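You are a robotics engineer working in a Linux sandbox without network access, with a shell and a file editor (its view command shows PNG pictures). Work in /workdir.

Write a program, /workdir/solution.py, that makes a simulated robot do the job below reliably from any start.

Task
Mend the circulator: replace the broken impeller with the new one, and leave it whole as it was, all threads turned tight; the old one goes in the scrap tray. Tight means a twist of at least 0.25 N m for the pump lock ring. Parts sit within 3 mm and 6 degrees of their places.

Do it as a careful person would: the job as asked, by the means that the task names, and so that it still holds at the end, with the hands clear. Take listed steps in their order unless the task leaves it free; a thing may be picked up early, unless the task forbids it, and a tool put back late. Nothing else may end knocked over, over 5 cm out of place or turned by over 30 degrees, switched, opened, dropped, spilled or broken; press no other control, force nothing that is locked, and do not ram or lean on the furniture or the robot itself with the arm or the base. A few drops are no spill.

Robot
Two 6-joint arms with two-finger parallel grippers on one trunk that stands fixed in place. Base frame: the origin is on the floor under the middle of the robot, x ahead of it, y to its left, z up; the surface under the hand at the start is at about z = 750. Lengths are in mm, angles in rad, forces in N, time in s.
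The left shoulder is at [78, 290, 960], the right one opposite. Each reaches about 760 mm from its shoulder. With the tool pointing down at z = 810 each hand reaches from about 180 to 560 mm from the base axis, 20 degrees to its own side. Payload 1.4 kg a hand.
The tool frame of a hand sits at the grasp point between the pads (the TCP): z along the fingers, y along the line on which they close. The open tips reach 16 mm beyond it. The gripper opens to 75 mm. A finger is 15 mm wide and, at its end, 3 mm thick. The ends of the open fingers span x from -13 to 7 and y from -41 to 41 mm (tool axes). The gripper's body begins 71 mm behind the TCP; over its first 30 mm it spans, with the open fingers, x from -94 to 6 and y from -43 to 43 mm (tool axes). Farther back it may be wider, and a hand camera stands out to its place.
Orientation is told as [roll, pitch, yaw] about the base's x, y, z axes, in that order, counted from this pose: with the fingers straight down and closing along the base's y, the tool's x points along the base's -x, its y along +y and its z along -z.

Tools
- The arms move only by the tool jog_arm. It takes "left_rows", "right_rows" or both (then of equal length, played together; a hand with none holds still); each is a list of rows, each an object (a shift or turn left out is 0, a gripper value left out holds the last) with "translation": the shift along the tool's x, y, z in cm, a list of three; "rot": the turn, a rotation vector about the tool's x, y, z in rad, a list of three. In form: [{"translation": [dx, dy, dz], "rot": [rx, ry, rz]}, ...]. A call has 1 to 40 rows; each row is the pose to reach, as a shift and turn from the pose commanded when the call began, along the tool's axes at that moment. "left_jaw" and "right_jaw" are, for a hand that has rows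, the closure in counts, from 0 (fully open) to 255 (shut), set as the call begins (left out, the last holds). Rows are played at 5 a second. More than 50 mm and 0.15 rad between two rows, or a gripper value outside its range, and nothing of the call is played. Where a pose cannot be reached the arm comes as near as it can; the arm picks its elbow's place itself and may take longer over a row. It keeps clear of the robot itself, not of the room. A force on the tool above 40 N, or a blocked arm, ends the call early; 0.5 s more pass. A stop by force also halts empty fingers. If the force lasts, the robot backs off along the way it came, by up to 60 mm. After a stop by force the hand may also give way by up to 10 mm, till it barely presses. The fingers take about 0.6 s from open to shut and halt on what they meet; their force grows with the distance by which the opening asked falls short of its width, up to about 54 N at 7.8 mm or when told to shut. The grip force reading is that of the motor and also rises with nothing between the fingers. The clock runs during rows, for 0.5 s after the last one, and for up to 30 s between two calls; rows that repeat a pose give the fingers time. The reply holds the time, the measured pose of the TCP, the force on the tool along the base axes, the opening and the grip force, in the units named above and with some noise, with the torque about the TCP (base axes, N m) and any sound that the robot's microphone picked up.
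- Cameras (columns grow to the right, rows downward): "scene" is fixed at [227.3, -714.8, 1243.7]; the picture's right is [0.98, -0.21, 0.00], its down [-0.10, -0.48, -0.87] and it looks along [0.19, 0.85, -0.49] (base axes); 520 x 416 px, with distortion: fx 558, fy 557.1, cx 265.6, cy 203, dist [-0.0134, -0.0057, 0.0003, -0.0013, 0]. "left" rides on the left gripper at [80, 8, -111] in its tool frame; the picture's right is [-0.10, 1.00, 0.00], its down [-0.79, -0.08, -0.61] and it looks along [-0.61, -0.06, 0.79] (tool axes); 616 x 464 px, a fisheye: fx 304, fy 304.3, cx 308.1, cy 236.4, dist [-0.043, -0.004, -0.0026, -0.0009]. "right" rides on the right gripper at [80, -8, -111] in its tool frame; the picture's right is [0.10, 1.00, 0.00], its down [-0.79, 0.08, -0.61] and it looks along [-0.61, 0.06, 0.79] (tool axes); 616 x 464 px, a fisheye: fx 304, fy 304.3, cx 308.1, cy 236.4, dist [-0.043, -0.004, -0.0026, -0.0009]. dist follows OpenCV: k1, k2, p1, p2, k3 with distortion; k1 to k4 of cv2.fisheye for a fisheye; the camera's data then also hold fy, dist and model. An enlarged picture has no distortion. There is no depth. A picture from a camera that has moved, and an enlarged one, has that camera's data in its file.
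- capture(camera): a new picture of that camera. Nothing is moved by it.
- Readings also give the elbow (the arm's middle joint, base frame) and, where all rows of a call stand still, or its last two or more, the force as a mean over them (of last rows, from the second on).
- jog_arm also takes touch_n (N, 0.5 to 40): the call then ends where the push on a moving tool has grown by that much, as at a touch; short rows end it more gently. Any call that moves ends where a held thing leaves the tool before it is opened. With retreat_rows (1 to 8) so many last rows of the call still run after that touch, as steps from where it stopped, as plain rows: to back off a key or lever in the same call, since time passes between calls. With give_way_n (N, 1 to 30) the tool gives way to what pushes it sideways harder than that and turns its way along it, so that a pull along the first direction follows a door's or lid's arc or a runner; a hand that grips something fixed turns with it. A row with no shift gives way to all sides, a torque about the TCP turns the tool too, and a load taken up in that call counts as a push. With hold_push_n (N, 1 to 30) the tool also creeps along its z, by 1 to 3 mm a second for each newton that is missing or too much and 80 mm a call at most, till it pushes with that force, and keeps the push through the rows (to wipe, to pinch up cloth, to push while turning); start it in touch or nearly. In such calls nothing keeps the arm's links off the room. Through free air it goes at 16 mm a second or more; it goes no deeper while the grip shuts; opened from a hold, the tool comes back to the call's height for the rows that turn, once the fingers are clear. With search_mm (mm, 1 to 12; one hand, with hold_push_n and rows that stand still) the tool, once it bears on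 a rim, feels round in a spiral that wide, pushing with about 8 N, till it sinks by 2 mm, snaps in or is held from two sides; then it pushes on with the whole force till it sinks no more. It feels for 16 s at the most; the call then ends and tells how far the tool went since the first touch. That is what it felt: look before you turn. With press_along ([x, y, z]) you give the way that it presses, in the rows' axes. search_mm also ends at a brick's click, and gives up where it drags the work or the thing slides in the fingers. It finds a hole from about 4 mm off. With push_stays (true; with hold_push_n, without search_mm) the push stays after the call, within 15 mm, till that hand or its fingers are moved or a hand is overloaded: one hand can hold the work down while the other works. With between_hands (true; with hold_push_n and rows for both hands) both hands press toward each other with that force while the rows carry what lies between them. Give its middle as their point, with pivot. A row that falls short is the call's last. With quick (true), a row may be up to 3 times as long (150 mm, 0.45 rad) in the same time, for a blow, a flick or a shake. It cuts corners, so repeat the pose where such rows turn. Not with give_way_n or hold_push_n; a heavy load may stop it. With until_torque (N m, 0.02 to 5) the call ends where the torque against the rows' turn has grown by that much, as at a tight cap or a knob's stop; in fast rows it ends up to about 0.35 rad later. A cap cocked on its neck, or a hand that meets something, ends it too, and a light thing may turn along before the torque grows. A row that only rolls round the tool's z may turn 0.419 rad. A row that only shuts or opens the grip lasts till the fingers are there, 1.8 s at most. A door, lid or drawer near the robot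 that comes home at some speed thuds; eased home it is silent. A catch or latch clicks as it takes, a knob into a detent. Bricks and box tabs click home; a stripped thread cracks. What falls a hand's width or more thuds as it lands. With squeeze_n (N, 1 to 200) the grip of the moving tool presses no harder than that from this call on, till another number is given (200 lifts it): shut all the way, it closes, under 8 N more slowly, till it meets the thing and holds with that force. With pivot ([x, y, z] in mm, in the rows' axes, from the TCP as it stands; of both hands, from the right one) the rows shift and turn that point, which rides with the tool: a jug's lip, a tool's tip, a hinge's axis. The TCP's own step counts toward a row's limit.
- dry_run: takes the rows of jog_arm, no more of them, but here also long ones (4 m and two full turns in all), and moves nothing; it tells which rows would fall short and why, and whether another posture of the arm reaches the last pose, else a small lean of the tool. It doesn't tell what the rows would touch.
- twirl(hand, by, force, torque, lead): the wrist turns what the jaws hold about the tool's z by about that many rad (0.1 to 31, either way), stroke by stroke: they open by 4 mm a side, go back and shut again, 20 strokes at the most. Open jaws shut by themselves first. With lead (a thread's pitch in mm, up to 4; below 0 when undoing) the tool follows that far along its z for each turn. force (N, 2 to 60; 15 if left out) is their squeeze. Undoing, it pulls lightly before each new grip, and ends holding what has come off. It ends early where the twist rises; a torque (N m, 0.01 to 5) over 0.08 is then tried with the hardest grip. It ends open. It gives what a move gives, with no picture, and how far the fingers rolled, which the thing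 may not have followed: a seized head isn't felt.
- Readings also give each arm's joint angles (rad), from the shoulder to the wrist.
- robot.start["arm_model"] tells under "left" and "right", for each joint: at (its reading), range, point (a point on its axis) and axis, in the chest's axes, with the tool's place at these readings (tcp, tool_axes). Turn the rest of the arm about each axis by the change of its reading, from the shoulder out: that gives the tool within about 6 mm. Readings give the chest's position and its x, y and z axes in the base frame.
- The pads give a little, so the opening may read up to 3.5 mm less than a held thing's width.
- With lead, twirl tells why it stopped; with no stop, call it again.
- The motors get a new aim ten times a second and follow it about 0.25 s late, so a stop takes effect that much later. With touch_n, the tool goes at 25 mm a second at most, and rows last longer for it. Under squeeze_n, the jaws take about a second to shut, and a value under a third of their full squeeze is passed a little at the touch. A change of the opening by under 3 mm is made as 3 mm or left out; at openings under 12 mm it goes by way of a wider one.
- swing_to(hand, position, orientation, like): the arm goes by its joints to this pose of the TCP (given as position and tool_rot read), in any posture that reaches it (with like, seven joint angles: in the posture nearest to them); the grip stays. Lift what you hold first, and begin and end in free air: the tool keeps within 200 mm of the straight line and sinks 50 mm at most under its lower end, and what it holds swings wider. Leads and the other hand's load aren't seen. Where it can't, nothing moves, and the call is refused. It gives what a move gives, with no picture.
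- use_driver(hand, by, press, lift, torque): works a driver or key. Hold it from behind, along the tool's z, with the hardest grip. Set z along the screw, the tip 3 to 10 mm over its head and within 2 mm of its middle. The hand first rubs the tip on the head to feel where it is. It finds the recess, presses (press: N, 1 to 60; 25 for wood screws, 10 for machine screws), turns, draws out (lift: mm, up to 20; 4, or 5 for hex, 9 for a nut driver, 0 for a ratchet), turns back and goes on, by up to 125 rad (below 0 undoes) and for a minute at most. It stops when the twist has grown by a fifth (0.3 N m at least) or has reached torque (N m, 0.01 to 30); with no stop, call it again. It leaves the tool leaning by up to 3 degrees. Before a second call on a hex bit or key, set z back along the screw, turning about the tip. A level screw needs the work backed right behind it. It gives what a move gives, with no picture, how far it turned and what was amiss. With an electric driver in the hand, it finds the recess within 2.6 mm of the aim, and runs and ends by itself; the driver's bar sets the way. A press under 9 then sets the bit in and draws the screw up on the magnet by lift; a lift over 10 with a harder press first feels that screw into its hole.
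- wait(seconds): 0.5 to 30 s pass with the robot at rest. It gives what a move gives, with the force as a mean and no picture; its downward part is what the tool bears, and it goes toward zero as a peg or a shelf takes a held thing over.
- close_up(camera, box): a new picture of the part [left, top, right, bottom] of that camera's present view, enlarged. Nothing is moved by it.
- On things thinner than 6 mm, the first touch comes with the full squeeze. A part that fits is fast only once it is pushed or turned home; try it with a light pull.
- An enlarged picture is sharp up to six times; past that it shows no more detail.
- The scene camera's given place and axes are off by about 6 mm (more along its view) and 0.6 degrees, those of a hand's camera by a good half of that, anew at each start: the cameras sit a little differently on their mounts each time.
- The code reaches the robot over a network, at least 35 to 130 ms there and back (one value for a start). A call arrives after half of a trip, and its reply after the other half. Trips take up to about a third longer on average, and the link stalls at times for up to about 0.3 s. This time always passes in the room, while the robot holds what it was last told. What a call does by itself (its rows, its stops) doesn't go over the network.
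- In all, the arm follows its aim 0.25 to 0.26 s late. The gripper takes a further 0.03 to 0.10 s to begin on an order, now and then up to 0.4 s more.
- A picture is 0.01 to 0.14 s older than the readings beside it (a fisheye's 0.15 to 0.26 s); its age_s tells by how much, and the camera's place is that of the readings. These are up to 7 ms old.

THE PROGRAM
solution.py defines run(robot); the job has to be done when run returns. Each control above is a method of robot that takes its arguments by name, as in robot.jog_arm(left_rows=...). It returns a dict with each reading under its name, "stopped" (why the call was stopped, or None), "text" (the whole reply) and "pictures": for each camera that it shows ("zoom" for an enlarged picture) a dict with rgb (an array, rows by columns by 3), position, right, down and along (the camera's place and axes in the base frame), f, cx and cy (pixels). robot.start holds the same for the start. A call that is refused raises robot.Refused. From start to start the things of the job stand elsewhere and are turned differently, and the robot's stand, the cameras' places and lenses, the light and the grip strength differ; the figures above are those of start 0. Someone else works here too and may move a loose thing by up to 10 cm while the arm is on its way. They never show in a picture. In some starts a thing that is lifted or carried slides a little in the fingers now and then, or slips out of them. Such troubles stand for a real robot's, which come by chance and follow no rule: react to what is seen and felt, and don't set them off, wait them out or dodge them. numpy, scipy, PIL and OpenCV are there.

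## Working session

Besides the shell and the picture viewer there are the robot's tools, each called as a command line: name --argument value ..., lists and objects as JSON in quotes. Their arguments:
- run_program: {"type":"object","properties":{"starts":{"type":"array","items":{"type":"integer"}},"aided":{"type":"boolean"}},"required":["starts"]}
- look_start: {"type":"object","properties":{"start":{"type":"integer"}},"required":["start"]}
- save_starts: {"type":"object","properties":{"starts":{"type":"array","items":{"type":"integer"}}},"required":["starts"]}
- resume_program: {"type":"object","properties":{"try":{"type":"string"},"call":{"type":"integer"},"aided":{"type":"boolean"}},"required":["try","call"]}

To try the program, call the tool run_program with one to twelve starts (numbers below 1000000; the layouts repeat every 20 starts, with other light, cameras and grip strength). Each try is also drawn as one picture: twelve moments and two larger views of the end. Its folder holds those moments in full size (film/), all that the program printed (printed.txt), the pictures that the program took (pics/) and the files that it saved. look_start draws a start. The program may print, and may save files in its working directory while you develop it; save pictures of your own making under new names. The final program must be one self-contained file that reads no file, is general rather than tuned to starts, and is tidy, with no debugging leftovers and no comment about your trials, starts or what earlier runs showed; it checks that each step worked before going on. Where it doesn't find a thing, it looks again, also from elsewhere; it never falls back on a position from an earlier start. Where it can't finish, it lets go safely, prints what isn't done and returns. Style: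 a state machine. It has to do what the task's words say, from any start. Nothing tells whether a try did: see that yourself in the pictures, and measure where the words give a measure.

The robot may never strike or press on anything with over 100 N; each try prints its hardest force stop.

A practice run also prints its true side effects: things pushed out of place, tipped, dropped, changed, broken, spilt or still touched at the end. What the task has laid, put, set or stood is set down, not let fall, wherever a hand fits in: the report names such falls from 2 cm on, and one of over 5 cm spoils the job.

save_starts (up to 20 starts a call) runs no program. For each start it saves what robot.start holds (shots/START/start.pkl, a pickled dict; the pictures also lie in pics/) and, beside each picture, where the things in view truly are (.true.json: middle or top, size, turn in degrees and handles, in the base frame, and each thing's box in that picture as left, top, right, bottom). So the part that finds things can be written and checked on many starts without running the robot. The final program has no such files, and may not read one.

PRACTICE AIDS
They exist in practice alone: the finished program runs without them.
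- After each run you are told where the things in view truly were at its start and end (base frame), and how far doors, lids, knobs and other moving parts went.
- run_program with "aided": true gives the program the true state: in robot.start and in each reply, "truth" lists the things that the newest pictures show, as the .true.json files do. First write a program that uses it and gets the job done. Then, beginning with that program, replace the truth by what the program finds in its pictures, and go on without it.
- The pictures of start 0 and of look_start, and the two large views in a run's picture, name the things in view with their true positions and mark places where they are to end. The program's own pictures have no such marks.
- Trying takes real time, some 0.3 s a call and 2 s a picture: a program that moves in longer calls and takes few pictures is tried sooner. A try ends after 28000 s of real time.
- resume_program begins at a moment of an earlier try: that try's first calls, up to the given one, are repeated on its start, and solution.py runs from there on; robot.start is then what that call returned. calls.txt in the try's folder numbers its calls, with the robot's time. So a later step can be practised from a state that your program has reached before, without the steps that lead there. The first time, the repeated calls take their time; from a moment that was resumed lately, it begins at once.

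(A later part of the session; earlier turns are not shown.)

View /tmp/m.png

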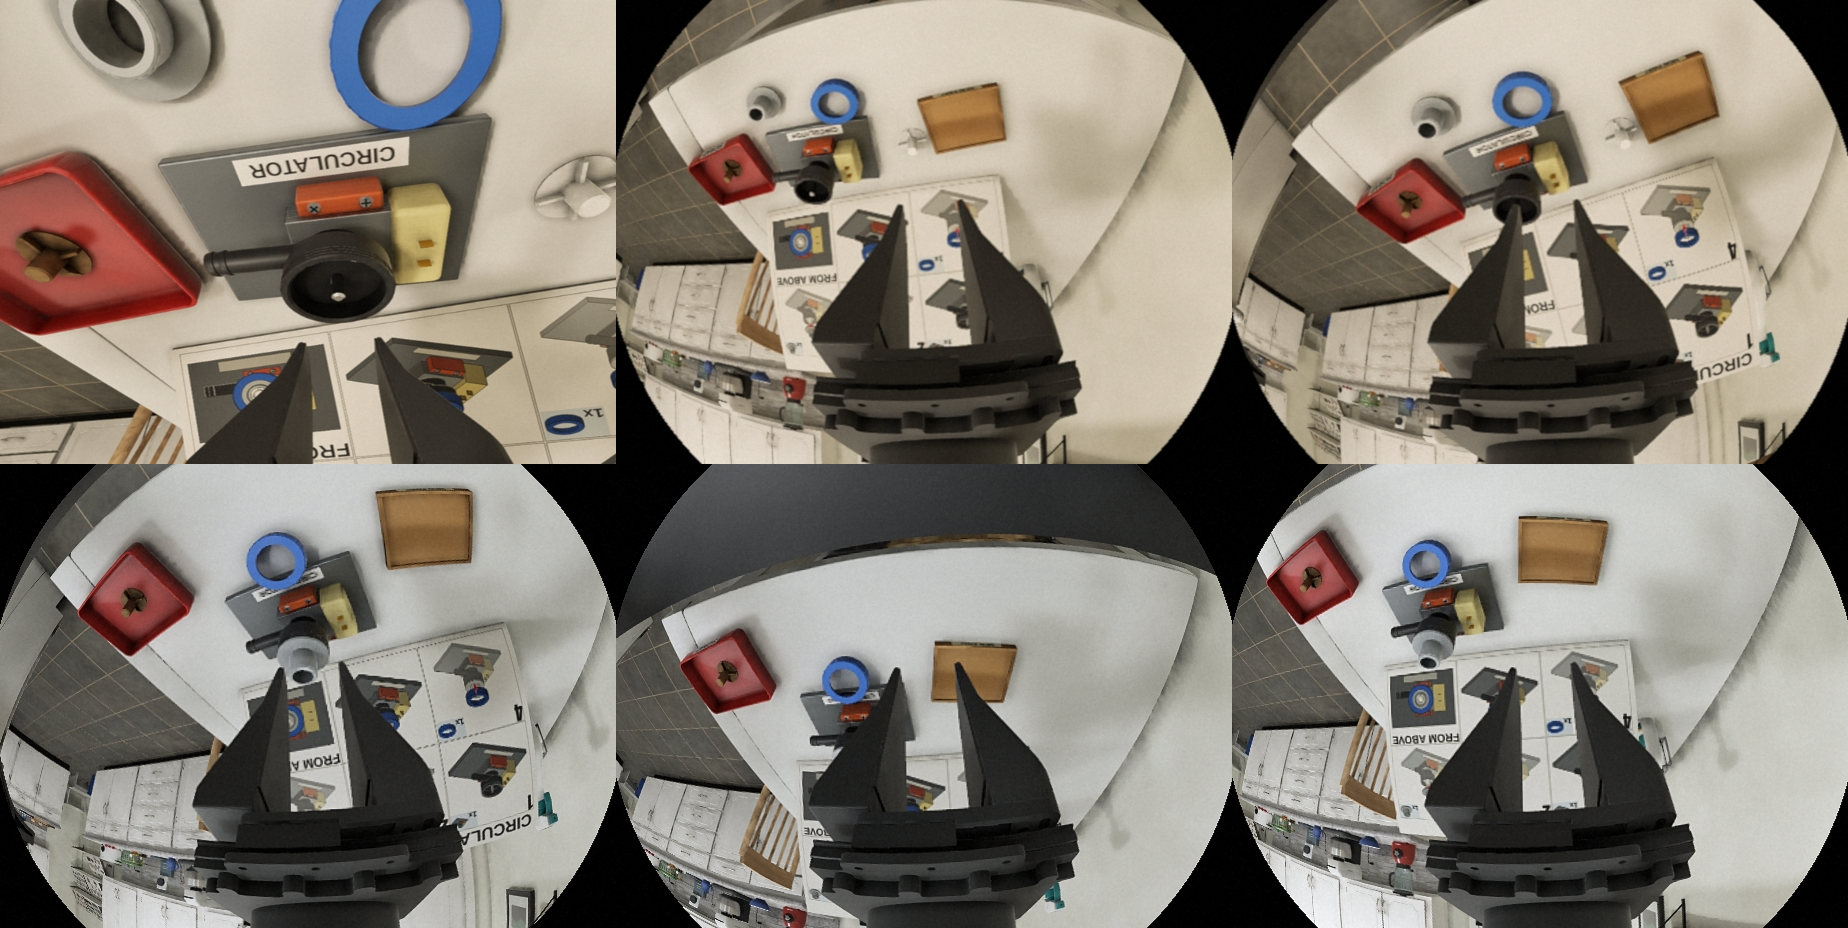

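```bash
cd /workdir; ls; ls dev; wc -l dev/p*.py; cat dev/p1*.py dev/p2*.py
```

```text
dev
log.txt
pics
runs
shots
solution.py
start0
base.py
build.py
bundle.py
e1.py
e2.py
e3.py
e4.py
fit0.py
geo.py
hand0.py
hand1.py
lib.py
mont.py
p0_dev.py
p1_geometry.py
p2_solids.py
p3_view.py
p4_models.py
p5_hand.py
p6_bench.py
p7_planner.py
p8_job.py
resume.py
util.py
x0.py
x1.py
x2.py
x3.py
x4.py
x5.py
x6.py
x_slip.py
   49 dev/p0_dev.py
   87 dev/p1_geometry.py
  139 dev/p2_solids.py
  148 dev/p3_view.py
  105 dev/p4_models.py
  159 dev/p5_hand.py
  235 dev/p6_bench.py
   71 dev/p7_planner.py
  441 dev/p8_job.py
 1434 total
"""Replaces the circulator's impeller.

The arms' readings are only good to some millimetres and degrees, so every grasp and every
insertion is aimed by fitting outlines of the known parts to pictures from the hand's camera.
Lengths are in mm and angles in rad; a pose is a 4 x 4 matrix.
"""
from collections import Counter
from dataclasses import dataclass
from enum import Enum
from operator import itemgetter

import cv2
import numpy as np
from scipy.spatial.transform import Rotation

UP = np.array([0.0, 0.0, 1.0])
TOOL_DOWN = np.diag([-1.0, 1.0, -1.0])
first = itemgetter(0)


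# ---------------------------------------------------------------- geometry

def rotation(vector):
    return cv2.Rodrigues(np.asarray(vector, float))[0]


def rotvec(matrix):
    return Rotation.from_matrix(matrix).as_rotvec()


def frame(position=(0, 0, 0), axes=None):
    pose = np.eye(4)
    pose[:3, 3] = position
    if axes is not None:
        pose[:3, :3] = axes
    return pose


def rigid(pose):
    """The pose without the rounding errors that its axes have gathered."""
    return frame(pose[:3, 3], rotation(rotvec(pose[:3, :3])))


def inverse(pose):
    return frame(-pose[:3, :3].T @ pose[:3, 3], pose[:3, :3].T)


def apply(pose, points):
    return np.asarray(points, float) @ pose[:3, :3].T + pose[:3, 3]


def norm(vector):
    return np.linalg.norm(vector, axis=-1)


def unit(vector):
    vector = np.asarray(vector, float)
    return vector / np.maximum(norm(vector), 1e-9)[..., None]


def wrap(angle):
    return (angle + np.pi) % (2 * np.pi) - np.pi


def angle_between(a, b):
    return np.arctan2(norm(np.cross(a, b)), np.dot(a, b))


def aligning(a, b):
    """The smallest rotation that takes direction a to direction b."""
    return rotation(unit(np.cross(a, b)) * angle_between(a, b))


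def turned(pose, turn, point):
    """The pose after a rotation about a point."""
    return frame(point - turn @ point, turn) @ pose


def raised(pose, height):
    return frame(height * UP) @ pose


def tool_axes(yaw, lean=0.0):
    """Fingers down, leaning away from the camera's side about the line on which they close."""
    return rotation([0, 0, yaw]) @ rotation([0, -lean, 0]) @ TOOL_DOWN


# ---------------------------------------------------------------- solids and their outlines

LIGHT, DARK, BLUE, RED, YELLOW, ANY = range(6)


def marks(points, tangents, outwards, colour, play=0.2):
    """Outline points as rows: place, tangent, the side on which the colour ends, colour, how far off it may be."""
    columns = [np.broadcast_to(part, points.shape) for part in (points, tangents, outwards)]
    return np.column_stack(columns + [np.full((len(points), 2), (colour, play))])


def segment(start, end, outward, colour, spacing=2.0, play=0.2):
    start, end = np.asarray(start, float), np.asarray(end, float)
    count = max(1, int(norm(end - start) / spacing))
    share = (np.arange(count)[:, None] + 0.5) / count
    return marks(start + share * (end - start), unit(end - start), outward, colour, play)


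def span_within(start, way, low, high):
    """The part of the rays start + t * way that lies between two bounds."""
    way = np.where(np.abs(way) < 1e-9, 1e-9, way)
    at_low, at_high = (low - start) / way, (high - start) / way
    return np.minimum(at_low, at_high), np.maximum(at_low, at_high)


@dataclass
class Box:
    """play is how far off its lower and its upper edges may be."""
    low: tuple
    high: tuple
    colour: int = None
    bevel: float = 0.0
    play: tuple = (0.3, 0.3)

    def outline(self, eye):
        bounds = np.array([np.add(self.low, self.bevel), np.subtract(self.high, self.bevel)])
        axes, rows = np.eye(3), []
        for along in range(3):
            u, v = (along + 1) % 3, (along + 2) % 3
            for i, j in ((0, 0), (0, 1), (1, 0), (1, 1)):
                start, end = bounds.copy()
                start[u] = end[u] = bounds[i, u]
                start[v] = end[v] = bounds[j, v]
                faces = np.array([(2 * i - 1) * axes[u], (2 * j - 1) * axes[v]])
                if np.prod(faces @ (eye - start)) < 0 and end[along] - start[along] > 2:
                    outward = unit(np.cross(axes[along], eye - start))
                    outward *= np.sign(outward @ faces.sum(0))
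                    rows.append(segment(start + self.bevel * outward, end + self.bevel * outward,
                                        outward, self.colour, play=self.play[int(start[2] > bounds[0, 2])]))
        return np.vstack(rows)

    def hides(self, points, eye):
        inset = 0.2 + 0.4 * self.bevel
        enter, leave = span_within(points, eye - points, np.add(self.low, inset), np.subtract(self.high, inset))
        return np.maximum(enter.max(1), 0) < np.minimum(leave.min(1), 1)


@dataclass
class Tube:
    """A hollow or solid cylinder about z; walls are those that are drawn: 1 outer, -1 inner."""
    inner: float
    outer: float
    bottom: float
    top: float
    colour: int = None
    walls: tuple = (1,)
    creases: bool = False

    def outline(self, eye):
        rows = []
        for side in self.walls:
            radius = self.outer if side > 0 else self.inner
            angles = np.linspace(0, 2 * np.pi, int(3 * radius) + 20, endpoint=False)
            radial = np.column_stack([np.cos(angles), np.sin(angles), 0 * angles])
            for height, end in ((self.top, 1), (self.bottom, -1)):
                points = radius * radial + height * UP
                wall_seen = side * ((eye - points) * radial).sum(1) > 0
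                end_seen = end * (eye[2] - height) > 0
                rim = marks(points, np.cross(UP, radial), side * radial + end * UP, self.colour)
                rows.append(rim[wall_seen != end_seen])
                if self.creases and end_seen:
                    rim[:, 9] = ANY
                    rows.append(rim[wall_seen])
        if 1 in self.walls and norm(eye[:2]) > self.outer and self.top - self.bottom > 4:
            for side in (1, -1):
                angle = np.arctan2(eye[1], eye[0]) + side * np.arccos(self.outer / norm(eye[:2]))
                foot = self.outer * np.array([np.cos(angle), np.sin(angle), 0])
                rows.append(segment(foot + self.bottom * UP, foot + self.top * UP, foot, self.colour))
        return np.vstack(rows)

    def hides(self, points, eye):
        way = eye - points
        enter, leave = span_within(points[:, 2], way[:, 2], self.bottom + 0.1, self.top - 0.1)
        enter, leave = np.maximum(enter, 0), np.minimum(leave, 1)
        closest = -(points[:, :2] * way[:, :2]).sum(1) / np.maximum((way[:, :2] ** 2).sum(1), 1e-9)
        shares = np.stack([enter, leave, np.clip(closest, enter, leave)])
        radii = norm(points[:, :2] + shares[..., None] * way[:, :2])
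        return (enter < leave) & (radii[2] < self.outer - 0.1) & (radii[:2].max(0) > self.inner + 0.1)


@dataclass
class Wedge:
    """A convex solid: the points p with normals @ p <= offsets."""
    normals: np.ndarray
    offsets: np.ndarray
    colour: int = None

    def hides(self, points, eye):
        enter, leave = span_within(points @ self.normals.T, (eye - points) @ self.normals.T, -1e6, self.offsets)
        return np.maximum(enter.max(1), 0) < np.minimum(leave.min(1), 1)


@dataclass
class Lines:
    """Marks that lie on a surface and hide nothing."""
    rows: np.ndarray
    colour: int = ANY

    def outline(self, eye):
        return self.rows

    def hides(self, points, eye):
        return np.zeros(len(points), bool)


def hidden(points, groups):
    """Which points, in the camera's frame, lie behind the groups, each a list of solids with its pose."""
    behind = np.zeros(len(points), bool)
    for solids, pose in groups:
        local, eye = apply(inverse(pose), points), inverse(pose)[:3, 3]
        behind |= np.any([solid.hides(local, eye) for solid in solids], axis=0)
    return behind


def visible_outline(solids, pose, others):
    """The outline of solids at a pose in the camera's frame, less what they or the others hide."""
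    eye = inverse(pose)[:3, 3]
    rows = np.vstack([solid.outline(eye) for solid in solids if solid.colour is not None])
    return rows[~hidden(apply(pose, rows[:, :3]), [(solids, pose), *others])]
```

```bash
cd /workdir; cat dev/p3*.py dev/p4*.py
```

```text
# ---------------------------------------------------------------- pictures

TABLE = 750.0
CELL = 4.0
REACH = 610
SHADOW_DOUBT = 0.07
GRID = np.moveaxis(np.mgrid[140:680:CELL, -420:460:CELL, 0:1], 0, -1)[:, :, 0]


@dataclass
class Fit:
    """A pose with the share and the number of outline points that the picture bears out."""
    pose: np.ndarray
    share: float
    count: int


class View:
    """One picture with its camera model. Poses given to its methods are in the camera's frame."""

    def __init__(self, picture):
        self.rgb = picture['rgb'].astype(np.float32)
        axes = np.stack([picture['right'], picture['down'], picture['along']], 1)
        self.pose = frame(picture['position'], Rotation.from_matrix(axes).as_matrix())
        self.focal = np.array([picture['f'], picture.get('fy', picture['f'])])
        self.centre = np.array([picture['cx'], picture['cy']])
        self.size = np.array(self.rgb.shape[1::-1])
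        self.fisheye = picture.get('model') == 'fisheye'
        self.dist = np.array(picture.get('dist', [0]), float)
        self.slopes = {}

    def project(self, points):
        points = np.asarray(points, float)
        if self.fisheye:
            radius = np.maximum(norm(points[..., :2]), 1e-9)
            angle = np.minimum(np.arctan2(radius, points[..., 2]), 1.5)
            bent = angle * np.polyval(np.r_[self.dist[::-1], 1], angle ** 2)
            plane = points[..., :2] * (bent / radius)[..., None]
        else:
            plane = points[..., :2] / np.maximum(points[..., 2:], 1e-3)
        return plane * self.focal + self.centre

    def shows(self, pixels, margin=3):
        inside = ((pixels > margin) & (pixels < self.size - 1 - margin)).all(-1)
        return inside & (norm((pixels - self.centre) / self.focal) < 0.97) if self.fisheye else inside

    @staticmethod
    def sample(image, pixels):
        pixels = pixels.astype(np.float32)
        return cv2.remap(image, pixels[..., 0], pixels[..., 1], cv2.INTER_LINEAR, borderMode=cv2.BORDER_REPLICATE)

    @staticmethod
    def channels(rgb):
        """How much of each outline colour there is, scaled so that 1 is a clear difference."""
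        red, green, blue = np.moveaxis(rgb, -1, 0)
        level = (red + green + blue) / 3 + 15
        light = 5 * np.log(level)
        return np.stack([light, -light, 5 * (blue - red) / level, 5 * (red - green) / level,
                         12 * (green - blue) / level, 3 * light], -1)

    def trace(self, rows, pose):
        """Pixels of the outline points that lie in the picture, with their outward normals."""
        rows = rows[self.shows(self.project(apply(pose, rows[:, :3])))]
        pixels = self.project(apply(pose, rows[:, :3]))
        along, outward = (self.project(apply(pose, rows[:, :3] + 0.05 * rows[:, k:k + 3])) - pixels for k in (3, 6))
        normals = unit(along[:, ::-1] * [1, -1])
        return rows, pixels, normals * np.sign((normals * outward).sum(1))[:, None]

    def from_above(self, camera, height):
        """The colours on the grid at this height, and which of its cells are in the picture."""
        pixels = self.project(apply(inverse(camera), GRID + height * UP))
        return self.channels(self.sample(cv2.GaussianBlur(self.rgb, (0, 0), 1.2), pixels)), self.shows(pixels)

    def agreement(self, rows, pixels, normals, blur):
        """Mean support, from 0 to 1, of the picture for outline points at these pixels."""
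        if blur not in self.slopes:
            smooth = self.channels(cv2.GaussianBlur(self.rgb, (0, 0), blur))
            self.slopes[blur] = np.stack(np.gradient(smooth, axis=(1, 0)), -1) * 2.5 * blur
        column, row = np.moveaxis(np.clip(np.round(pixels), 0, self.size - 1).astype(int), -1, 0)
        colours = rows[:, 9].astype(int)
        slope = self.slopes[blur][row, column, colours]
        drop = -(slope * normals).sum(-1)
        drop = np.where(colours == ANY, np.abs(drop), np.maximum(drop, 0))
        return ((drop / np.hypot(norm(slope), 0.6)) ** 3).mean(-1)

    def shifted(self, solids, pose, others, reach, least=20):
        """Slides the outline across the line of sight by up to reach and returns the best score and pose."""
        rows, pixels, normals = self.trace(visible_outline(solids, pose, others), pose)
        if len(rows) < least:
            return 0.0, pose
        middle = apply(pose, rows[:, :3].mean(0))
        across = unit(np.cross(np.eye(3)[:2], middle))
        gain = (self.project(middle + 0.1 * across) - self.project(middle)).T / 0.1
        span = reach * norm(gain).max()
        step = max(1.5, np.round(span / 16))
        steps = np.arange(-(span // step) - 1, span // step + 2) * step
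        shifts = np.stack(np.meshgrid(steps, steps), -1).reshape(-1, 1, 2)
        pick = slice(None, None, max(1, len(rows) // 120))
        scores = self.agreement(rows[pick], pixels[pick] + shifts, normals[pick], step)
        moved = middle + np.linalg.solve(gain, shifts[scores.argmax(), 0]) @ across
        return scores.max(), frame(unit(moved) * norm(middle) - middle) @ pose

    def edges(self, rows, pixels, normals, reach):
        """Offsets along the normals at which edges of the right colour lie, and their strengths."""
        offsets = np.arange(-reach - 2, reach + 2.1, 0.5)
        strips = self.sample(cv2.GaussianBlur(self.rgb, (0, 0), 0.8), pixels[:, None] + offsets[:, None] * normals[:, None])
        colours = rows[:, 9].astype(int)
        values = self.channels(strips)[np.arange(len(rows)), :, colours]
        drop = values[:, :-8] - values[:, 8:]
        drop = np.where(colours[:, None] == ANY, np.abs(drop), drop)
        steep = norm(strips[:, 5:-1] - strips[:, 1:-5])
        before, here, after = steep[:, :-2], steep[:, 1:-1], steep[:, 2:]
        peak = (here >= before) & (here > after) & (drop > 0.5)
        fine = 0.25 * (before - after) / np.minimum(before - 2 * here + after, -1e-6)
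        return offsets[4:-4] + np.where(peak, fine, 0), peak * np.tanh(drop / 2)

    def fit(self, solids, pose, others, slack, reach=8):
        """Refines a pose on the picture's edges; slack is how far (mm, rad) the guess may be off."""
        guess, scale = pose, np.repeat(slack, 6 // len(slack))
        sharpness = 0.7 if self.fisheye else 1.0
        for width in np.geomspace(reach, 2 * sharpness, 5):
            rows, pixels, normals = self.trace(visible_outline(solids, pose, others), pose)
            if len(rows) < 20:
                return Fit(guess, 0.0, 0)
            tolerance = np.hypot(sharpness, rows[:, 10] * self.focal[0] / norm(apply(pose, rows[:, :3])))
            offsets, strength = self.edges(rows, pixels, normals, np.ceil(1.5 * max(width, tolerance.max())))
            if width > 2.5 * sharpness:
                strength[rows[:, 9] == DARK] *= SHADOW_DOUBT
            for sigma in np.geomspace(width, width / 3, 4):
                sigma = np.maximum(sigma, 0.7 * tolerance)
                now = self.project(apply(pose, rows[:, :3]))
                misses = offsets - ((now - pixels) * normals).sum(1)[:, None]
                support = strength * np.exp(-0.5 * (misses / sigma[:, None]) ** 2)
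                best = np.arange(len(rows)), support.argmax(1)
                miss, weight = misses[best], 0.3 * support[best] / np.maximum(sigma / 2, tolerance / 2) ** 2
                probes = [pose @ frame(step[:3], rotation(step[3:])) for step in np.diag(scale) * 1e-4]
                jacobian = np.stack([((self.project(apply(probe, rows[:, :3])) - now) * normals).sum(1) / 1e-4
                                     for probe in probes], 1)
                back = inverse(pose) @ guess
                information = jacobian.T @ (weight[:, None] * jacobian) + np.eye(6)
                pull = np.r_[back[:3, 3], cv2.Rodrigues(back[:3, :3])[0][:, 0]] / scale
                step = scale * np.linalg.solve(information, jacobian.T @ (weight * miss) + pull)
                pose = pose @ frame(step[:3], rotation(step[3:]))
        matched = (np.abs(miss) < tolerance) & (weight > 0)
        fit = Fit(rigid(pose), matched.mean(), matched.sum()); fit.debug = (rows, now, normals, miss, matched, weight); return fit  # dev
        return Fit(rigid(pose), matched.mean(), matched.sum())


# ---------------------------------------------------------------- the things

PITCH = 2.5 / (2 * np.pi)
THREAD = 7.6
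PAD = np.array([-1.0, 0.0, 10.0])


def label_lines(half_width, near, far, height):
    long_sides = [segment((-half_width, y, height), (half_width, y, height), (0, side, 0), LIGHT)
                  for y, side in ((near, -1), (far, 1))]
    ends = [segment((side * half_width, near, height), (side * half_width, far, height), (side, 0, 0), LIGHT, 0.7)
            for side in (-1, 1)]
    return Lines(np.vstack(long_sides + ends))


def finger_lines(gap):
    """The outline of the fingers as the hand's camera sees it, in the tool's frame."""
    edges = [((5, 0, 15.7), (-5.7, 0, 15.85), (0, 0, 1), 0.7), ((-5.7, 0, 15.85), (-18.6, 0, 1.7), (-1, 0, 1), 1),
             ((5, 0.4, 15.55), (5, 2, 15.55), (0, 0, 1), 0.3), ((6, 2.16, 14), (6, 7.2, -13.7), (0, 1, 0), 1.5),
             ((6, 7.2, -13.7), (6, 24.7, -54.5), (0, 1, 0), 3)]
    inner = np.array([0, gap / 2, 0])
    return [Lines(np.vstack([segment((start + inner) * flip, (end + inner) * flip, outward * flip, DARK, spacing)
                             for start, end, outward, spacing in edges
                             for flip in (np.ones(3), np.array([1, -1, 1]))]))]


def gripper_solids(gap):
    normals = np.array([(0, -1, 0), (1, 0, 0), (0, 0, 1), (-0.738, 0, 0.675), (0, 1, 0.32), (0, 0, -1)])
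    offsets = np.array([0.6 - gap / 2, 8, 17, 16, gap / 2 + 8.6, 75])
    return [Wedge(normals, offsets), Wedge(normals * [1, -1, 1], offsets), Box((-100, -75, -250), (12, 75, -55))]


def standing(position, axis=UP):
    return frame(position, aligning(UP, axis))


@dataclass(eq=False)
class Thing:
    """Its solids stand on the plane z = 0 of its pose, which is None until it has been seen.

    The beacon is a patch by which to spot it: its colour, its place on the thing and its radius.
    proof is how many points of its outline a picture has to bear out at the least.
    """
    name: str
    solids: list
    size: tuple
    beacon: tuple
    proof: int
    pose: np.ndarray = None

    def corners(self):
        return apply(self.pose, np.mgrid[-0.5:1, -0.5:1, 0:2].reshape(3, -1).T * self.size)


@dataclass(eq=False)
class Part(Thing):
    """A round part of the pump.

    seat and entry are its foot's heights over the table when it is home and when it first meets the pump;
    hold is the height over its foot at which the pads take it, width the gap that they then read.
    """
    seat: float = 0.0
    entry: float = 0.0
    hold: float = 0.0
    width: float = 0.0
    opening: float = 0.0
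    squeeze: float = 0.0

    def grasp(self, lean):
        """Its pose in the frame of a tool that holds it with this lean."""
        return frame(PAD) @ inverse(frame(self.hold * UP, tool_axes(0, lean)))


def make_pump():
    solids = [Box((-75, -55, 2.5), (75, 55, 12.1), DARK, 1, (1.2, 0.3)), label_lines(40.2, -51.6, -37.4, 12.1),
              Box((-26, -34.1, 12), (14.1, -24, 34), RED, 1.6), Box((-26, 24, 12), (14.1, 34.1, 34), RED, 1.6),
              Box((-55.2, -27, 12), (-29.3, 27, 45.8), YELLOW, 3.8), Box((-32, -25, 12), (22, 25, 36)),
              Box((20, -20, 56), (66, -2, 72)), Tube(0, 17, 36, 58), Tube(0, 25.5, 57, 62),
              Tube(21.5, 25.5, 57, 80), Tube(21.5, 26.45, 70, 77.3, DARK)]
    return Thing('pump', solids, (150, 110, 84), (YELLOW, (-42, 0, 38), 18), 280)


def make_tray():
    solids = [Box((-69, -54, 0), (69, 54, 28), RED, 3, (2.5, 1.2))]
    return Thing('scrap tray', solids, (140, 110, 28), (RED, (0, 0, 16), 55), 140)


def make_ring():
    solids = [Tube(27, 30, 0, 15.2, BLUE), Tube(20, 28, 13.1, 16.4, BLUE, (-1,))]
    return Part('lock ring', solids, (60, 60, 16.4), (BLUE, (0, 0, 12), 35), 70,
                seat=70.5, entry=84.5, hold=11.5, width=58.4, opening=75, squeeze=200)


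def make_cover():
    solids = [Tube(10, 21, 0, 6), Tube(10, 25.9, 5.85, 8.9, ANY, creases=True), Tube(10, 13.6, 8, 32),
              Tube(9.95, 12.7, 32, 34), Tube(9.95, 12.7, 33.95, 34, ANY, (1, -1))]
    return Part('cover', solids, (52, 52, 34), (DARK, (0, 0, 20), 22), 100,
                seat=74, entry=80, hold=22, width=26, opening=50, squeeze=35)


def make_impeller(name, beacon):
    solids = [Tube(0, 19.5, 0.8, 2.5, ANY, creases=True), Tube(0, 7, 2.5, 26.8), Tube(0, 7, 26.75, 26.8, ANY),
              Tube(0, 5.8, 26.8, 28), Tube(0, 5.8, 28, 28.05, ANY)]
    return Part(name, solids, (39, 39, 28), (beacon, (0, 0, 6), 18), 40,
                seat=64.4, entry=84, hold=21, width=12.8, opening=26, squeeze=35)
```

```bash
cd /workdir; cat dev/p5*.py dev/p6*.py
```

```text
# ---------------------------------------------------------------- the hands

WRIST = np.array([-44.0, 0.0, -166.5])
FULL_OPENING = 75.0
STIFFNESS = 0.7


class Trouble(Exception):
    """A step did not go as it should."""


class Hand:
    """An arm with its gripper and camera. Its poses are true ones: the readings with their error taken out."""

    def __init__(self, robot, side):
        self.robot, self.side, self.reply = robot, side, robot.start
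        self.forget()
        self.lens = View(robot.start['pictures'][side])
        self.mount = self.given_mount = inverse(self.reading) @ self.lens.pose
        self.given_mounts = [self.given_mount]
        self.held = self.grasp = None
        self.calibrated = False
        chest = frame(robot.start['chest position'], np.transpose(robot.start['chest axes']))
        joints = apply(chest, robot.start['arm_model'][side]['point'])
        self.base = np.r_[joints[0, :2], joints[1, 2]]
        self.rest = self.posture(250, 330, 980, 0, 0.1)

    def posture(self, x, y, z, yaw, lean):
        """A pose given for the left hand, mirrored for the right one."""
        side = np.sign(self.base[1])
        return frame((x, side * y, z), tool_axes(side * yaw, lean))

    def sense(self, name):
        return self.reply[f'{self.side}_{name}']

    @property
    def reading(self):
        return frame(self.sense('position'), Rotation.from_euler('xyz', self.sense('tool_rot')).as_matrix() @ TOOL_DOWN)

    @property
    def pose(self):
        return self.corrected(self.reading)

    @property
    def gap(self):
        return self.sense('finger_gap')

    def holds(self):
        return abs(self.gap - self.held.width) < 4

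    def corrected(self, reading):
        return frame(reading[:3, 3] + self.offset, self.twist @ reading[:3, :3])

    def uncorrected(self, pose):
        return frame(pose[:3, 3] - self.offset, self.twist.T @ pose[:3, :3])

    def reading_at(self, view):
        return view.pose @ inverse(self.given_mount)

    def forget(self):
        self.offset, self.twist, self.anchored = np.zeros(3), np.eye(3), False

    def learn(self, view, camera):
        """Takes camera as the true pose from which the view was taken."""
        reading, pose = self.reading_at(view), rigid(camera @ inverse(self.mount))
        self.twist, self.offset = pose[:3, :3] @ reading[:3, :3].T, (pose - reading)[:3, 3]
        self.anchored = True

    def camera(self, view):
        return self.corrected(self.reading_at(view)) @ self.mount

    def leeway(self, pose):
        """How far (rad) the joints are from their nearest stop with the tool at this pose."""
        reading = self.uncorrected(pose)
        wrist = apply(reading, WRIST) - self.base
        outward = unit(wrist * [1, 1, 0])
        pitch = np.arctan2(reading[:3, 2] @ outward, -reading[2, 2])
        out, up = norm(wrist[:2]) - 20 - 74 * np.sin(pitch), wrist[2] + 74 * np.cos(pitch)
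        span = np.hypot(out, up)
        cosine = (span ** 2 + 252.2 ** 2 - 264 ** 2) / (2 * span * 252.2)
        if abs(cosine) >= 1:
            return -1.0
        flex = np.pi / 2 - 0.24 + np.arctan2(up, out) - np.arccos(cosine) - pitch
        roll = angle_between(-reading[:3, 0], outward * np.cos(pitch) + UP * np.sin(pitch))
        return min(1.536 - abs(flex), 2.06 - roll, np.arccos(cosine) - 0.1)

    def jog(self, poses, gap=None, **options):
        """Plays the poses as rows and tells whether they were stopped early."""
        steps = [inverse(self.reading) @ self.uncorrected(pose) for pose in poses]
        options[self.side + '_rows'] = [
            {'translation': (step[:3, 3] / 10).tolist(), 'rot': rotvec(step[:3, :3]).tolist()} for step in steps]
        if gap is not None:
            options[self.side + '_jaw'] = int(round(255 * (1 - min(gap / FULL_OPENING, 1))))
        self.reply = self.robot.jog_arm(**options)
        dev_call(self, poses[-1], options)  # dev
        return bool(self.reply['stopped'])

    def play(self, poses, **options):
        poses = poses + poses[-1:]
        return any(self.jog(poses[row:row + 40], **options) for row in range(0, len(poses), 40))

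    def move(self, *targets, stride=25.0, **options):
        """Goes along straight lines through the targets; tells whether it was stopped early."""
        poses = [self.pose]
        for target in targets:
            start = poses[-1]
            shift, turn = target[:3, 3] - start[:3, 3], rotvec(target[:3, :3] @ start[:3, :3].T)
            count = int(max(norm(shift) / stride, norm(turn) / 0.13)) + 1
            poses += [frame(start[:3, 3] + share * shift, rotation(share * turn) @ start[:3, :3])
                      for share in np.arange(1, count + 1) / count]
        return self.play(poses[1:], **options)

    def settle(self, target, tolerance=0.7, tries=4):
        """Moves again and again until the arm's lag is made good."""
        for _ in range(tries):
            miss = inverse(self.pose) @ target
            if norm(miss[:3, 3]) < tolerance and norm(rotvec(miss[:3, :3])) < 0.015 * tolerance:
                break
            self.move(target)

    def feel_in(self):
        """Presses down on what the load rests on, and feels round for where it sinks."""
        self.jog([self.pose] * 2, hold_push_n=8, search_mm=2.5, press_along=(-self.pose[2, :3]).tolist())

    def relax(self):
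        """Gives way until the hand hardly presses any more."""
        for _ in range(4):
            force = np.array(self.sense('wrist_force'))
            if norm(force) < 3:
                break
            self.move(frame(force / STIFFNESS) @ self.pose)

    def set_gap(self, gap, squeeze=200):
        self.jog([self.pose] * 3, gap, squeeze_n=squeeze)

    def picture(self, points=None):
        """The camera's whole view, or the part of it around these points enlarged."""
        if points is None:
            reply = self.robot.capture(camera=self.side)
        else:
            pixels = self.lens.project(apply(inverse(self.pose @ self.mount), points))
            half = np.clip(np.ptp(pixels, axis=0).max() / 2 + 12, 52, 170)
            middle = np.clip((pixels.min(0) + pixels.max(0)) / 2, half, self.lens.size - half)
            reply = self.robot.close_up(camera=self.side, box=[int(edge) for edge in (*(middle - half), *(middle + half))])
        dev_truth(reply)  # dev
        view = View(reply['pictures'][self.side if points is None else 'zoom'])
        self.given_mounts.append(inverse(self.reading) @ view.pose)
        self.given_mount = rigid(np.median(self.given_mounts, axis=0))
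        return view

    def calibrate(self, view):
        """Finds how the camera sits on the gripper from the outline of the open fingers."""
        lines = finger_lines(self.gap)
        guesses = [frame((0, 0, depth)) @ inverse(self.given_mount) for depth in range(-12, 13, 3)]
        _, guess = max((view.shifted(lines, guess, (), 14) for guess in guesses), key=first)
        fit = view.fit(lines, guess, (), (5, 0.002), 4)
        if fit.share > 0.7:
            self.mount, self.calibrated = inverse(fit.pose), True
        dev('calibrate', self.side, fit.share, (self.given_mount @ fit.pose)[:3, 3])  # dev
# ---------------------------------------------------------------- what is known of the bench

FULL_PROOF = 140


class Bench:
    """Keeps track of the things on the table, by the hands' pictures. The pump anchors all poses."""

    def __init__(self):
        self.pump, self.tray = make_pump(), make_tray()
        self.ring, self.cover = make_ring(), make_cover()
        self.old = make_impeller('old impeller', YELLOW)
        self.new = make_impeller('new impeller', LIGHT)
        self.things = [self.pump, self.tray, self.ring, self.cover, self.old, self.new]
        self.fitted = [self.old, self.cover, self.ring]
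        self.tight = True
        self.bare = np.zeros(GRID.shape[:2], bool)

    def seat(self, part, height=0.0):
        return frame(self.pump.pose[:3, 3] + (part.seat + height) * UP)

    def astray(self, part):
        """How far the part is from its seat: sideways, upward and in tilt."""
        miss = part.pose[:3, 3] - self.seat(part)[:3, 3]
        return norm(miss[:2]), miss[2], angle_between(part.pose[:3, 2], UP)

    def near_seat(self, part, pose):
        return norm((pose - self.seat(part, 10))[:3, 3]) < 20

    def in_order(self):
        """Whether all that is on the pump belongs there, and sits as it should."""
        for part, proper in zip(self.fitted, (self.new, self.cover, self.ring)):
            aside, above, tilt = self.astray(part)
            if part is not proper or aside > 2.5 or tilt > 0.07 or above > 2 + THREAD * (part is self.ring):
                return False
        return True

    def wanted(self):
        """The part that goes on the pump next, if one does."""
        return (self.new, self.cover, self.ring, None)[len(self.fitted)] if self.in_order() else None

    def lose(self, thing):
        if thing in self.fitted:
            self.fitted.remove(thing)
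        if thing is not self.pump:
            thing.pose = None

    def lost(self):
        return [thing for thing in self.things if thing.pose is None]

    def scrapped(self):
        if self.old.pose is None or self.tray.pose is None:
            return False
        return (np.abs(apply(inverse(self.tray.pose), self.old.pose[:3, 3])) < (62, 47, 30)).all()

    def undone(self):
        faults = [f'the {part.name} is not fitted' for part in (self.new, self.cover, self.ring) if part not in self.fitted]
        faults += ['the lock ring is not tight'] * (not self.tight)
        faults += ['the old impeller is not in the scrap tray'] * (not self.scrapped())
        return ', '.join(faults) or 'the work is not inspected'

    def tray_floor(self):
        return frame(apply(self.tray.pose, 4 * UP))

    def top(self):
        return TABLE + max([self.pump.size[2]] + [part.seat + part.size[2] for part in self.fitted])

    def on_pump(self, part, pump):
        """Where a fitted part is if the pump has this pose."""
        return raised(pump, part.seat) if self.pump.pose is None else pump @ inverse(self.pump.pose) @ part.pose

    def screens(self, hand, view, thing=None, pose=None):
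        """What may hide a thing at this pose: solids with their poses, all in the camera's frame."""
        to_camera = inverse(hand.camera(view))
        groups = [(gripper_solids(hand.gap), inverse(hand.mount))]
        for other in self.things:
            if other is thing or other is self.tray:
                continue
            if other is hand.held:
                groups.append((other.solids, inverse(hand.mount) @ hand.grasp))
            elif other in self.fitted and thing is self.pump:
                groups.append((other.solids, pose @ self.on_pump(other, np.eye(4))))
            elif other.pose is not None:
                groups.append((other.solids, to_camera @ other.pose))
        return groups

    def match(self, hand, view, thing, guesses, reach, slack):
        """The best fit of a thing near the guesses, which are poses in the camera's frame."""
        dev_view(self, hand, view, thing, guesses)  # dev
        proof = thing.proof if thing is hand.held or thing in self.fitted else max(thing.proof, FULL_PROOF)

        def screens(pose):
            return self.screens(hand, view, thing, pose)

        def refined(pose):
            fit = view.fit(thing.solids, pose, screens(pose), slack)
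            if 0.4 < fit.share < 0.85:
                fit = view.fit(thing.solids, fit.pose, screens(fit.pose), slack)
            return fit.share * min(fit.count / proof, 1) * self.plausible(hand, view, thing, fit), fit

        rough = [view.shifted(thing.solids, guess, screens(guess), reach, 0.6 * proof) for guess in guesses]
        merit, fit = max((refined(pose) for _, pose in sorted(rough, key=first)[-5:]), key=first, default=(0, None))
        dev_fit(view, thing, fit)  # dev
        return fit if merit > 0.6 else None

    def plausible(self, hand, view, thing, fit):
        """Whether the thing can be where the fit has it, unlike its likenesses on the leaflet."""
        pose = hand.camera(view) @ fit.pose
        if thing is hand.held or thing in self.fitted and self.near_seat(thing, pose):
            return True
        if any(norm((other.pose - pose)[:3, 3]) < 15 for other in (self.old, self.new)
               if isinstance(thing, Part) and other is not thing and other.pose is not None):
            return False
        doubt = 1 if hand.anchored else 2
        return (abs(pose[2, 3] - TABLE - 4) < 20 * doubt and angle_between(pose[:3, 2], UP) < 0.13 * doubt
                and (thing is self.pump or pose[0, 3] < self.pump.pose[0, 3] + 170))

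    def note(self, hand, view, thing, fit):
        pose = hand.camera(view) @ fit.pose
        if thing is self.pump:
            self.anchor(hand, view, pose)
        elif thing is self.tray:
            thing.pose = pose
        else:
            thing.pose = standing(pose[:3, 3], pose[:3, 2])
            if thing is hand.held:
                hand.grasp = hand.mount @ fit.pose
            elif thing in self.fitted and not self.near_seat(thing, pose):
                self.fitted.remove(thing)
            elif thing in self.fitted and thing in (self.old, self.new):
                self.centre(thing, unit((pose - hand.camera(view))[:3, 3]))

    def centre(self, impeller, sight):
        """Slides it along the line of sight onto the shaft: in the housing it shows too little to tell its distance."""
        slide = (self.seat(impeller) - impeller.pose)[:2, 3] @ sight[:2] / (sight[:2] @ sight[:2])
        impeller.pose = frame(np.clip(slide, -9, 9) * sight) @ impeller.pose

    def anchor(self, hand, view, seen):
        """Corrects the hand's readings by where the pump is seen, unless it is the pump that has moved."""
        camera, pump = hand.camera(view), self.pump
        level = turned(seen, aligning(seen[:3, 2], UP), (camera @ inverse(hand.mount))[:3, 3])
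        level[2, 3] = TABLE
        if pump.pose is None or hand.anchored and (norm((level - pump.pose)[:3, 3]) > 20
                                                   or angle_between(level[:3, 0], pump.pose[:3, 0]) > 0.12):
            self.place_pump(level)
        hand.learn(view, pump.pose @ inverse(seen) @ camera)

    def place_pump(self, pump):
        dev('pump placed', pump[:3, 3], np.degrees(rotvec(pump[:3, :3])))  # dev
        for part in self.fitted:
            pose = self.on_pump(part, pump)
            part.pose = standing(pose[:3, 3], pose[:3, 2])
        self.pump.pose = pump

    def register(self, views):
        """Shifts and turns the pump so that both hands, by their views of it, are about where they are read."""
        read = np.array([hand.reading_at(view)[:3, 3] for hand, view in views.items()]) * [1, 1, 0]
        seen = read + np.array([hand.offset for hand in views]) * [1, 1, 0]
        turn = aligning(seen[1] - seen[0], read[1] - read[0])
        change = frame(read.mean(0) - turn @ seen.mean(0), turn)
        self.place_pump(change @ self.pump.pose)
        for hand, view in views.items():
            hand.learn(view, change @ hand.camera(view))
            dev('registered', hand.side, hand.offset, np.degrees(rotvec(hand.twist)))  # dev

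    def track(self, hand, view, thing):
        """Looks for a thing where it is expected; tells whether it is there."""
        for reach in (5, 20):
            if thing is hand.held:
                guesses = [inverse(hand.mount) @ hand.grasp @ frame(reach * slide * UP, rotation([0, reach * swing, 0]))
                           for slide in (-0.6, 0, 0.6) for swing in (-0.012, 0, 0.012)]
                slack = (3, 3, 3, 0.001, 0.03, 0.001)
            else:
                guess, slack = inverse(hand.camera(view)) @ thing.pose, (reach, 0.06)
                depths = (-0.8, 0, 0.8) if isinstance(thing, Part) else (0,)
                guesses = [frame(reach * depth * unit(guess[:3, 3])) @ guess for depth in depths]
            fit = self.match(hand, view, thing, guesses, reach, slack)
            if fit:
                self.note(hand, view, thing, fit)
                return True
        return False

    def spot(self, hand, view, thing):
        """Looks for a thing all over the table; tells whether it was found."""
        camera = hand.camera(view)
        colour, patch, radius = thing.beacon
        tones, shown = view.from_above(camera, TABLE + patch[2])
        shown &= norm(GRID) < REACH
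        tone = np.maximum(tones[..., colour], np.median(tones[shown, colour]) - 1)
        blobs = cv2.GaussianBlur(tone, (0, 0), 0.5 * radius / CELL) - cv2.GaussianBlur(tone, (0, 0), radius / CELL)
        peaks = shown & (blobs == cv2.dilate(blobs, np.ones((9, 9))))
        places = GRID[peaks][np.argsort(-blobs[peaks])] + (TABLE + patch[2]) * UP
        if isinstance(thing, Part):
            places, yaws = places[:25], [0.0]
        else:
            places, yaws = places[:7], np.arange(0, 2 * np.pi, np.pi / 14)
        guesses = [inverse(camera) @ frame(place, rotation(yaw * UP)) @ frame(-np.array(patch))
                   for place in places for yaw in yaws]
        fit = self.match(hand, view, thing, guesses, 14, (10, 0.05) if hand.anchored else (30, 0.1))
        if fit:
            self.note(hand, view, thing, fit)
        return bool(fit)

    def find(self, hand, view, thing):
        return self.track(hand, view, thing) or thing is not hand.held and self.spot(hand, view, thing)

    def map_table(self, hand, view):
        """Notes which cells of the grid show nothing but the table's top."""
        camera = hand.camera(view)
        tones, shown = view.from_above(camera, TABLE)
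        points = apply(inverse(camera), GRID.reshape(-1, 3) + TABLE * UP)
        seen = shown & ~hidden(points, self.screens(hand, view)).reshape(shown.shape)
        seen = cv2.erode(seen.astype(np.uint8), np.ones((5, 5))) > 0
        if seen.sum() < 200:
            return
        light = tones[..., LIGHT]
        table = np.median(tones[seen & (light >= np.percentile(light[seen], 70))], axis=0)
        change = tones - table
        smooth = np.hypot(*np.gradient(light)) < 0.3
        plain = smooth & (change[..., LIGHT] > -3.5) & (np.abs(change[..., [BLUE, RED]]).max(-1) < 0.6)
        self.bare = np.where(seen, plain, self.bare)

    def room(self, part):
        """For each cell, how far the bare table reaches around it, leaving out the part itself."""
        _, labels = cv2.connectedComponents(self.bare.astype(np.uint8), connectivity=4)
        beside_pump = self.bare & (norm(GRID[..., :2] - self.pump.pose[:2, 3]) < 130)
        room = CELL * cv2.distanceTransform(np.pad(np.isin(labels, labels[beside_pump]), 1).astype(np.uint8),
                                            cv2.DIST_L2, 5)[1:-1, 1:-1]
        for other in (self.ring, self.cover, self.old, self.new):
            if other is not part and other.pose is not None:
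                room = np.minimum(room, norm(GRID[..., :2] - other.pose[:2, 3]) - other.size[0] / 2)
        return room

    def room_at(self, part, place):
        return self.room(part).flat[norm(GRID[..., :2] - place[:2, 3]).argmin()]
```

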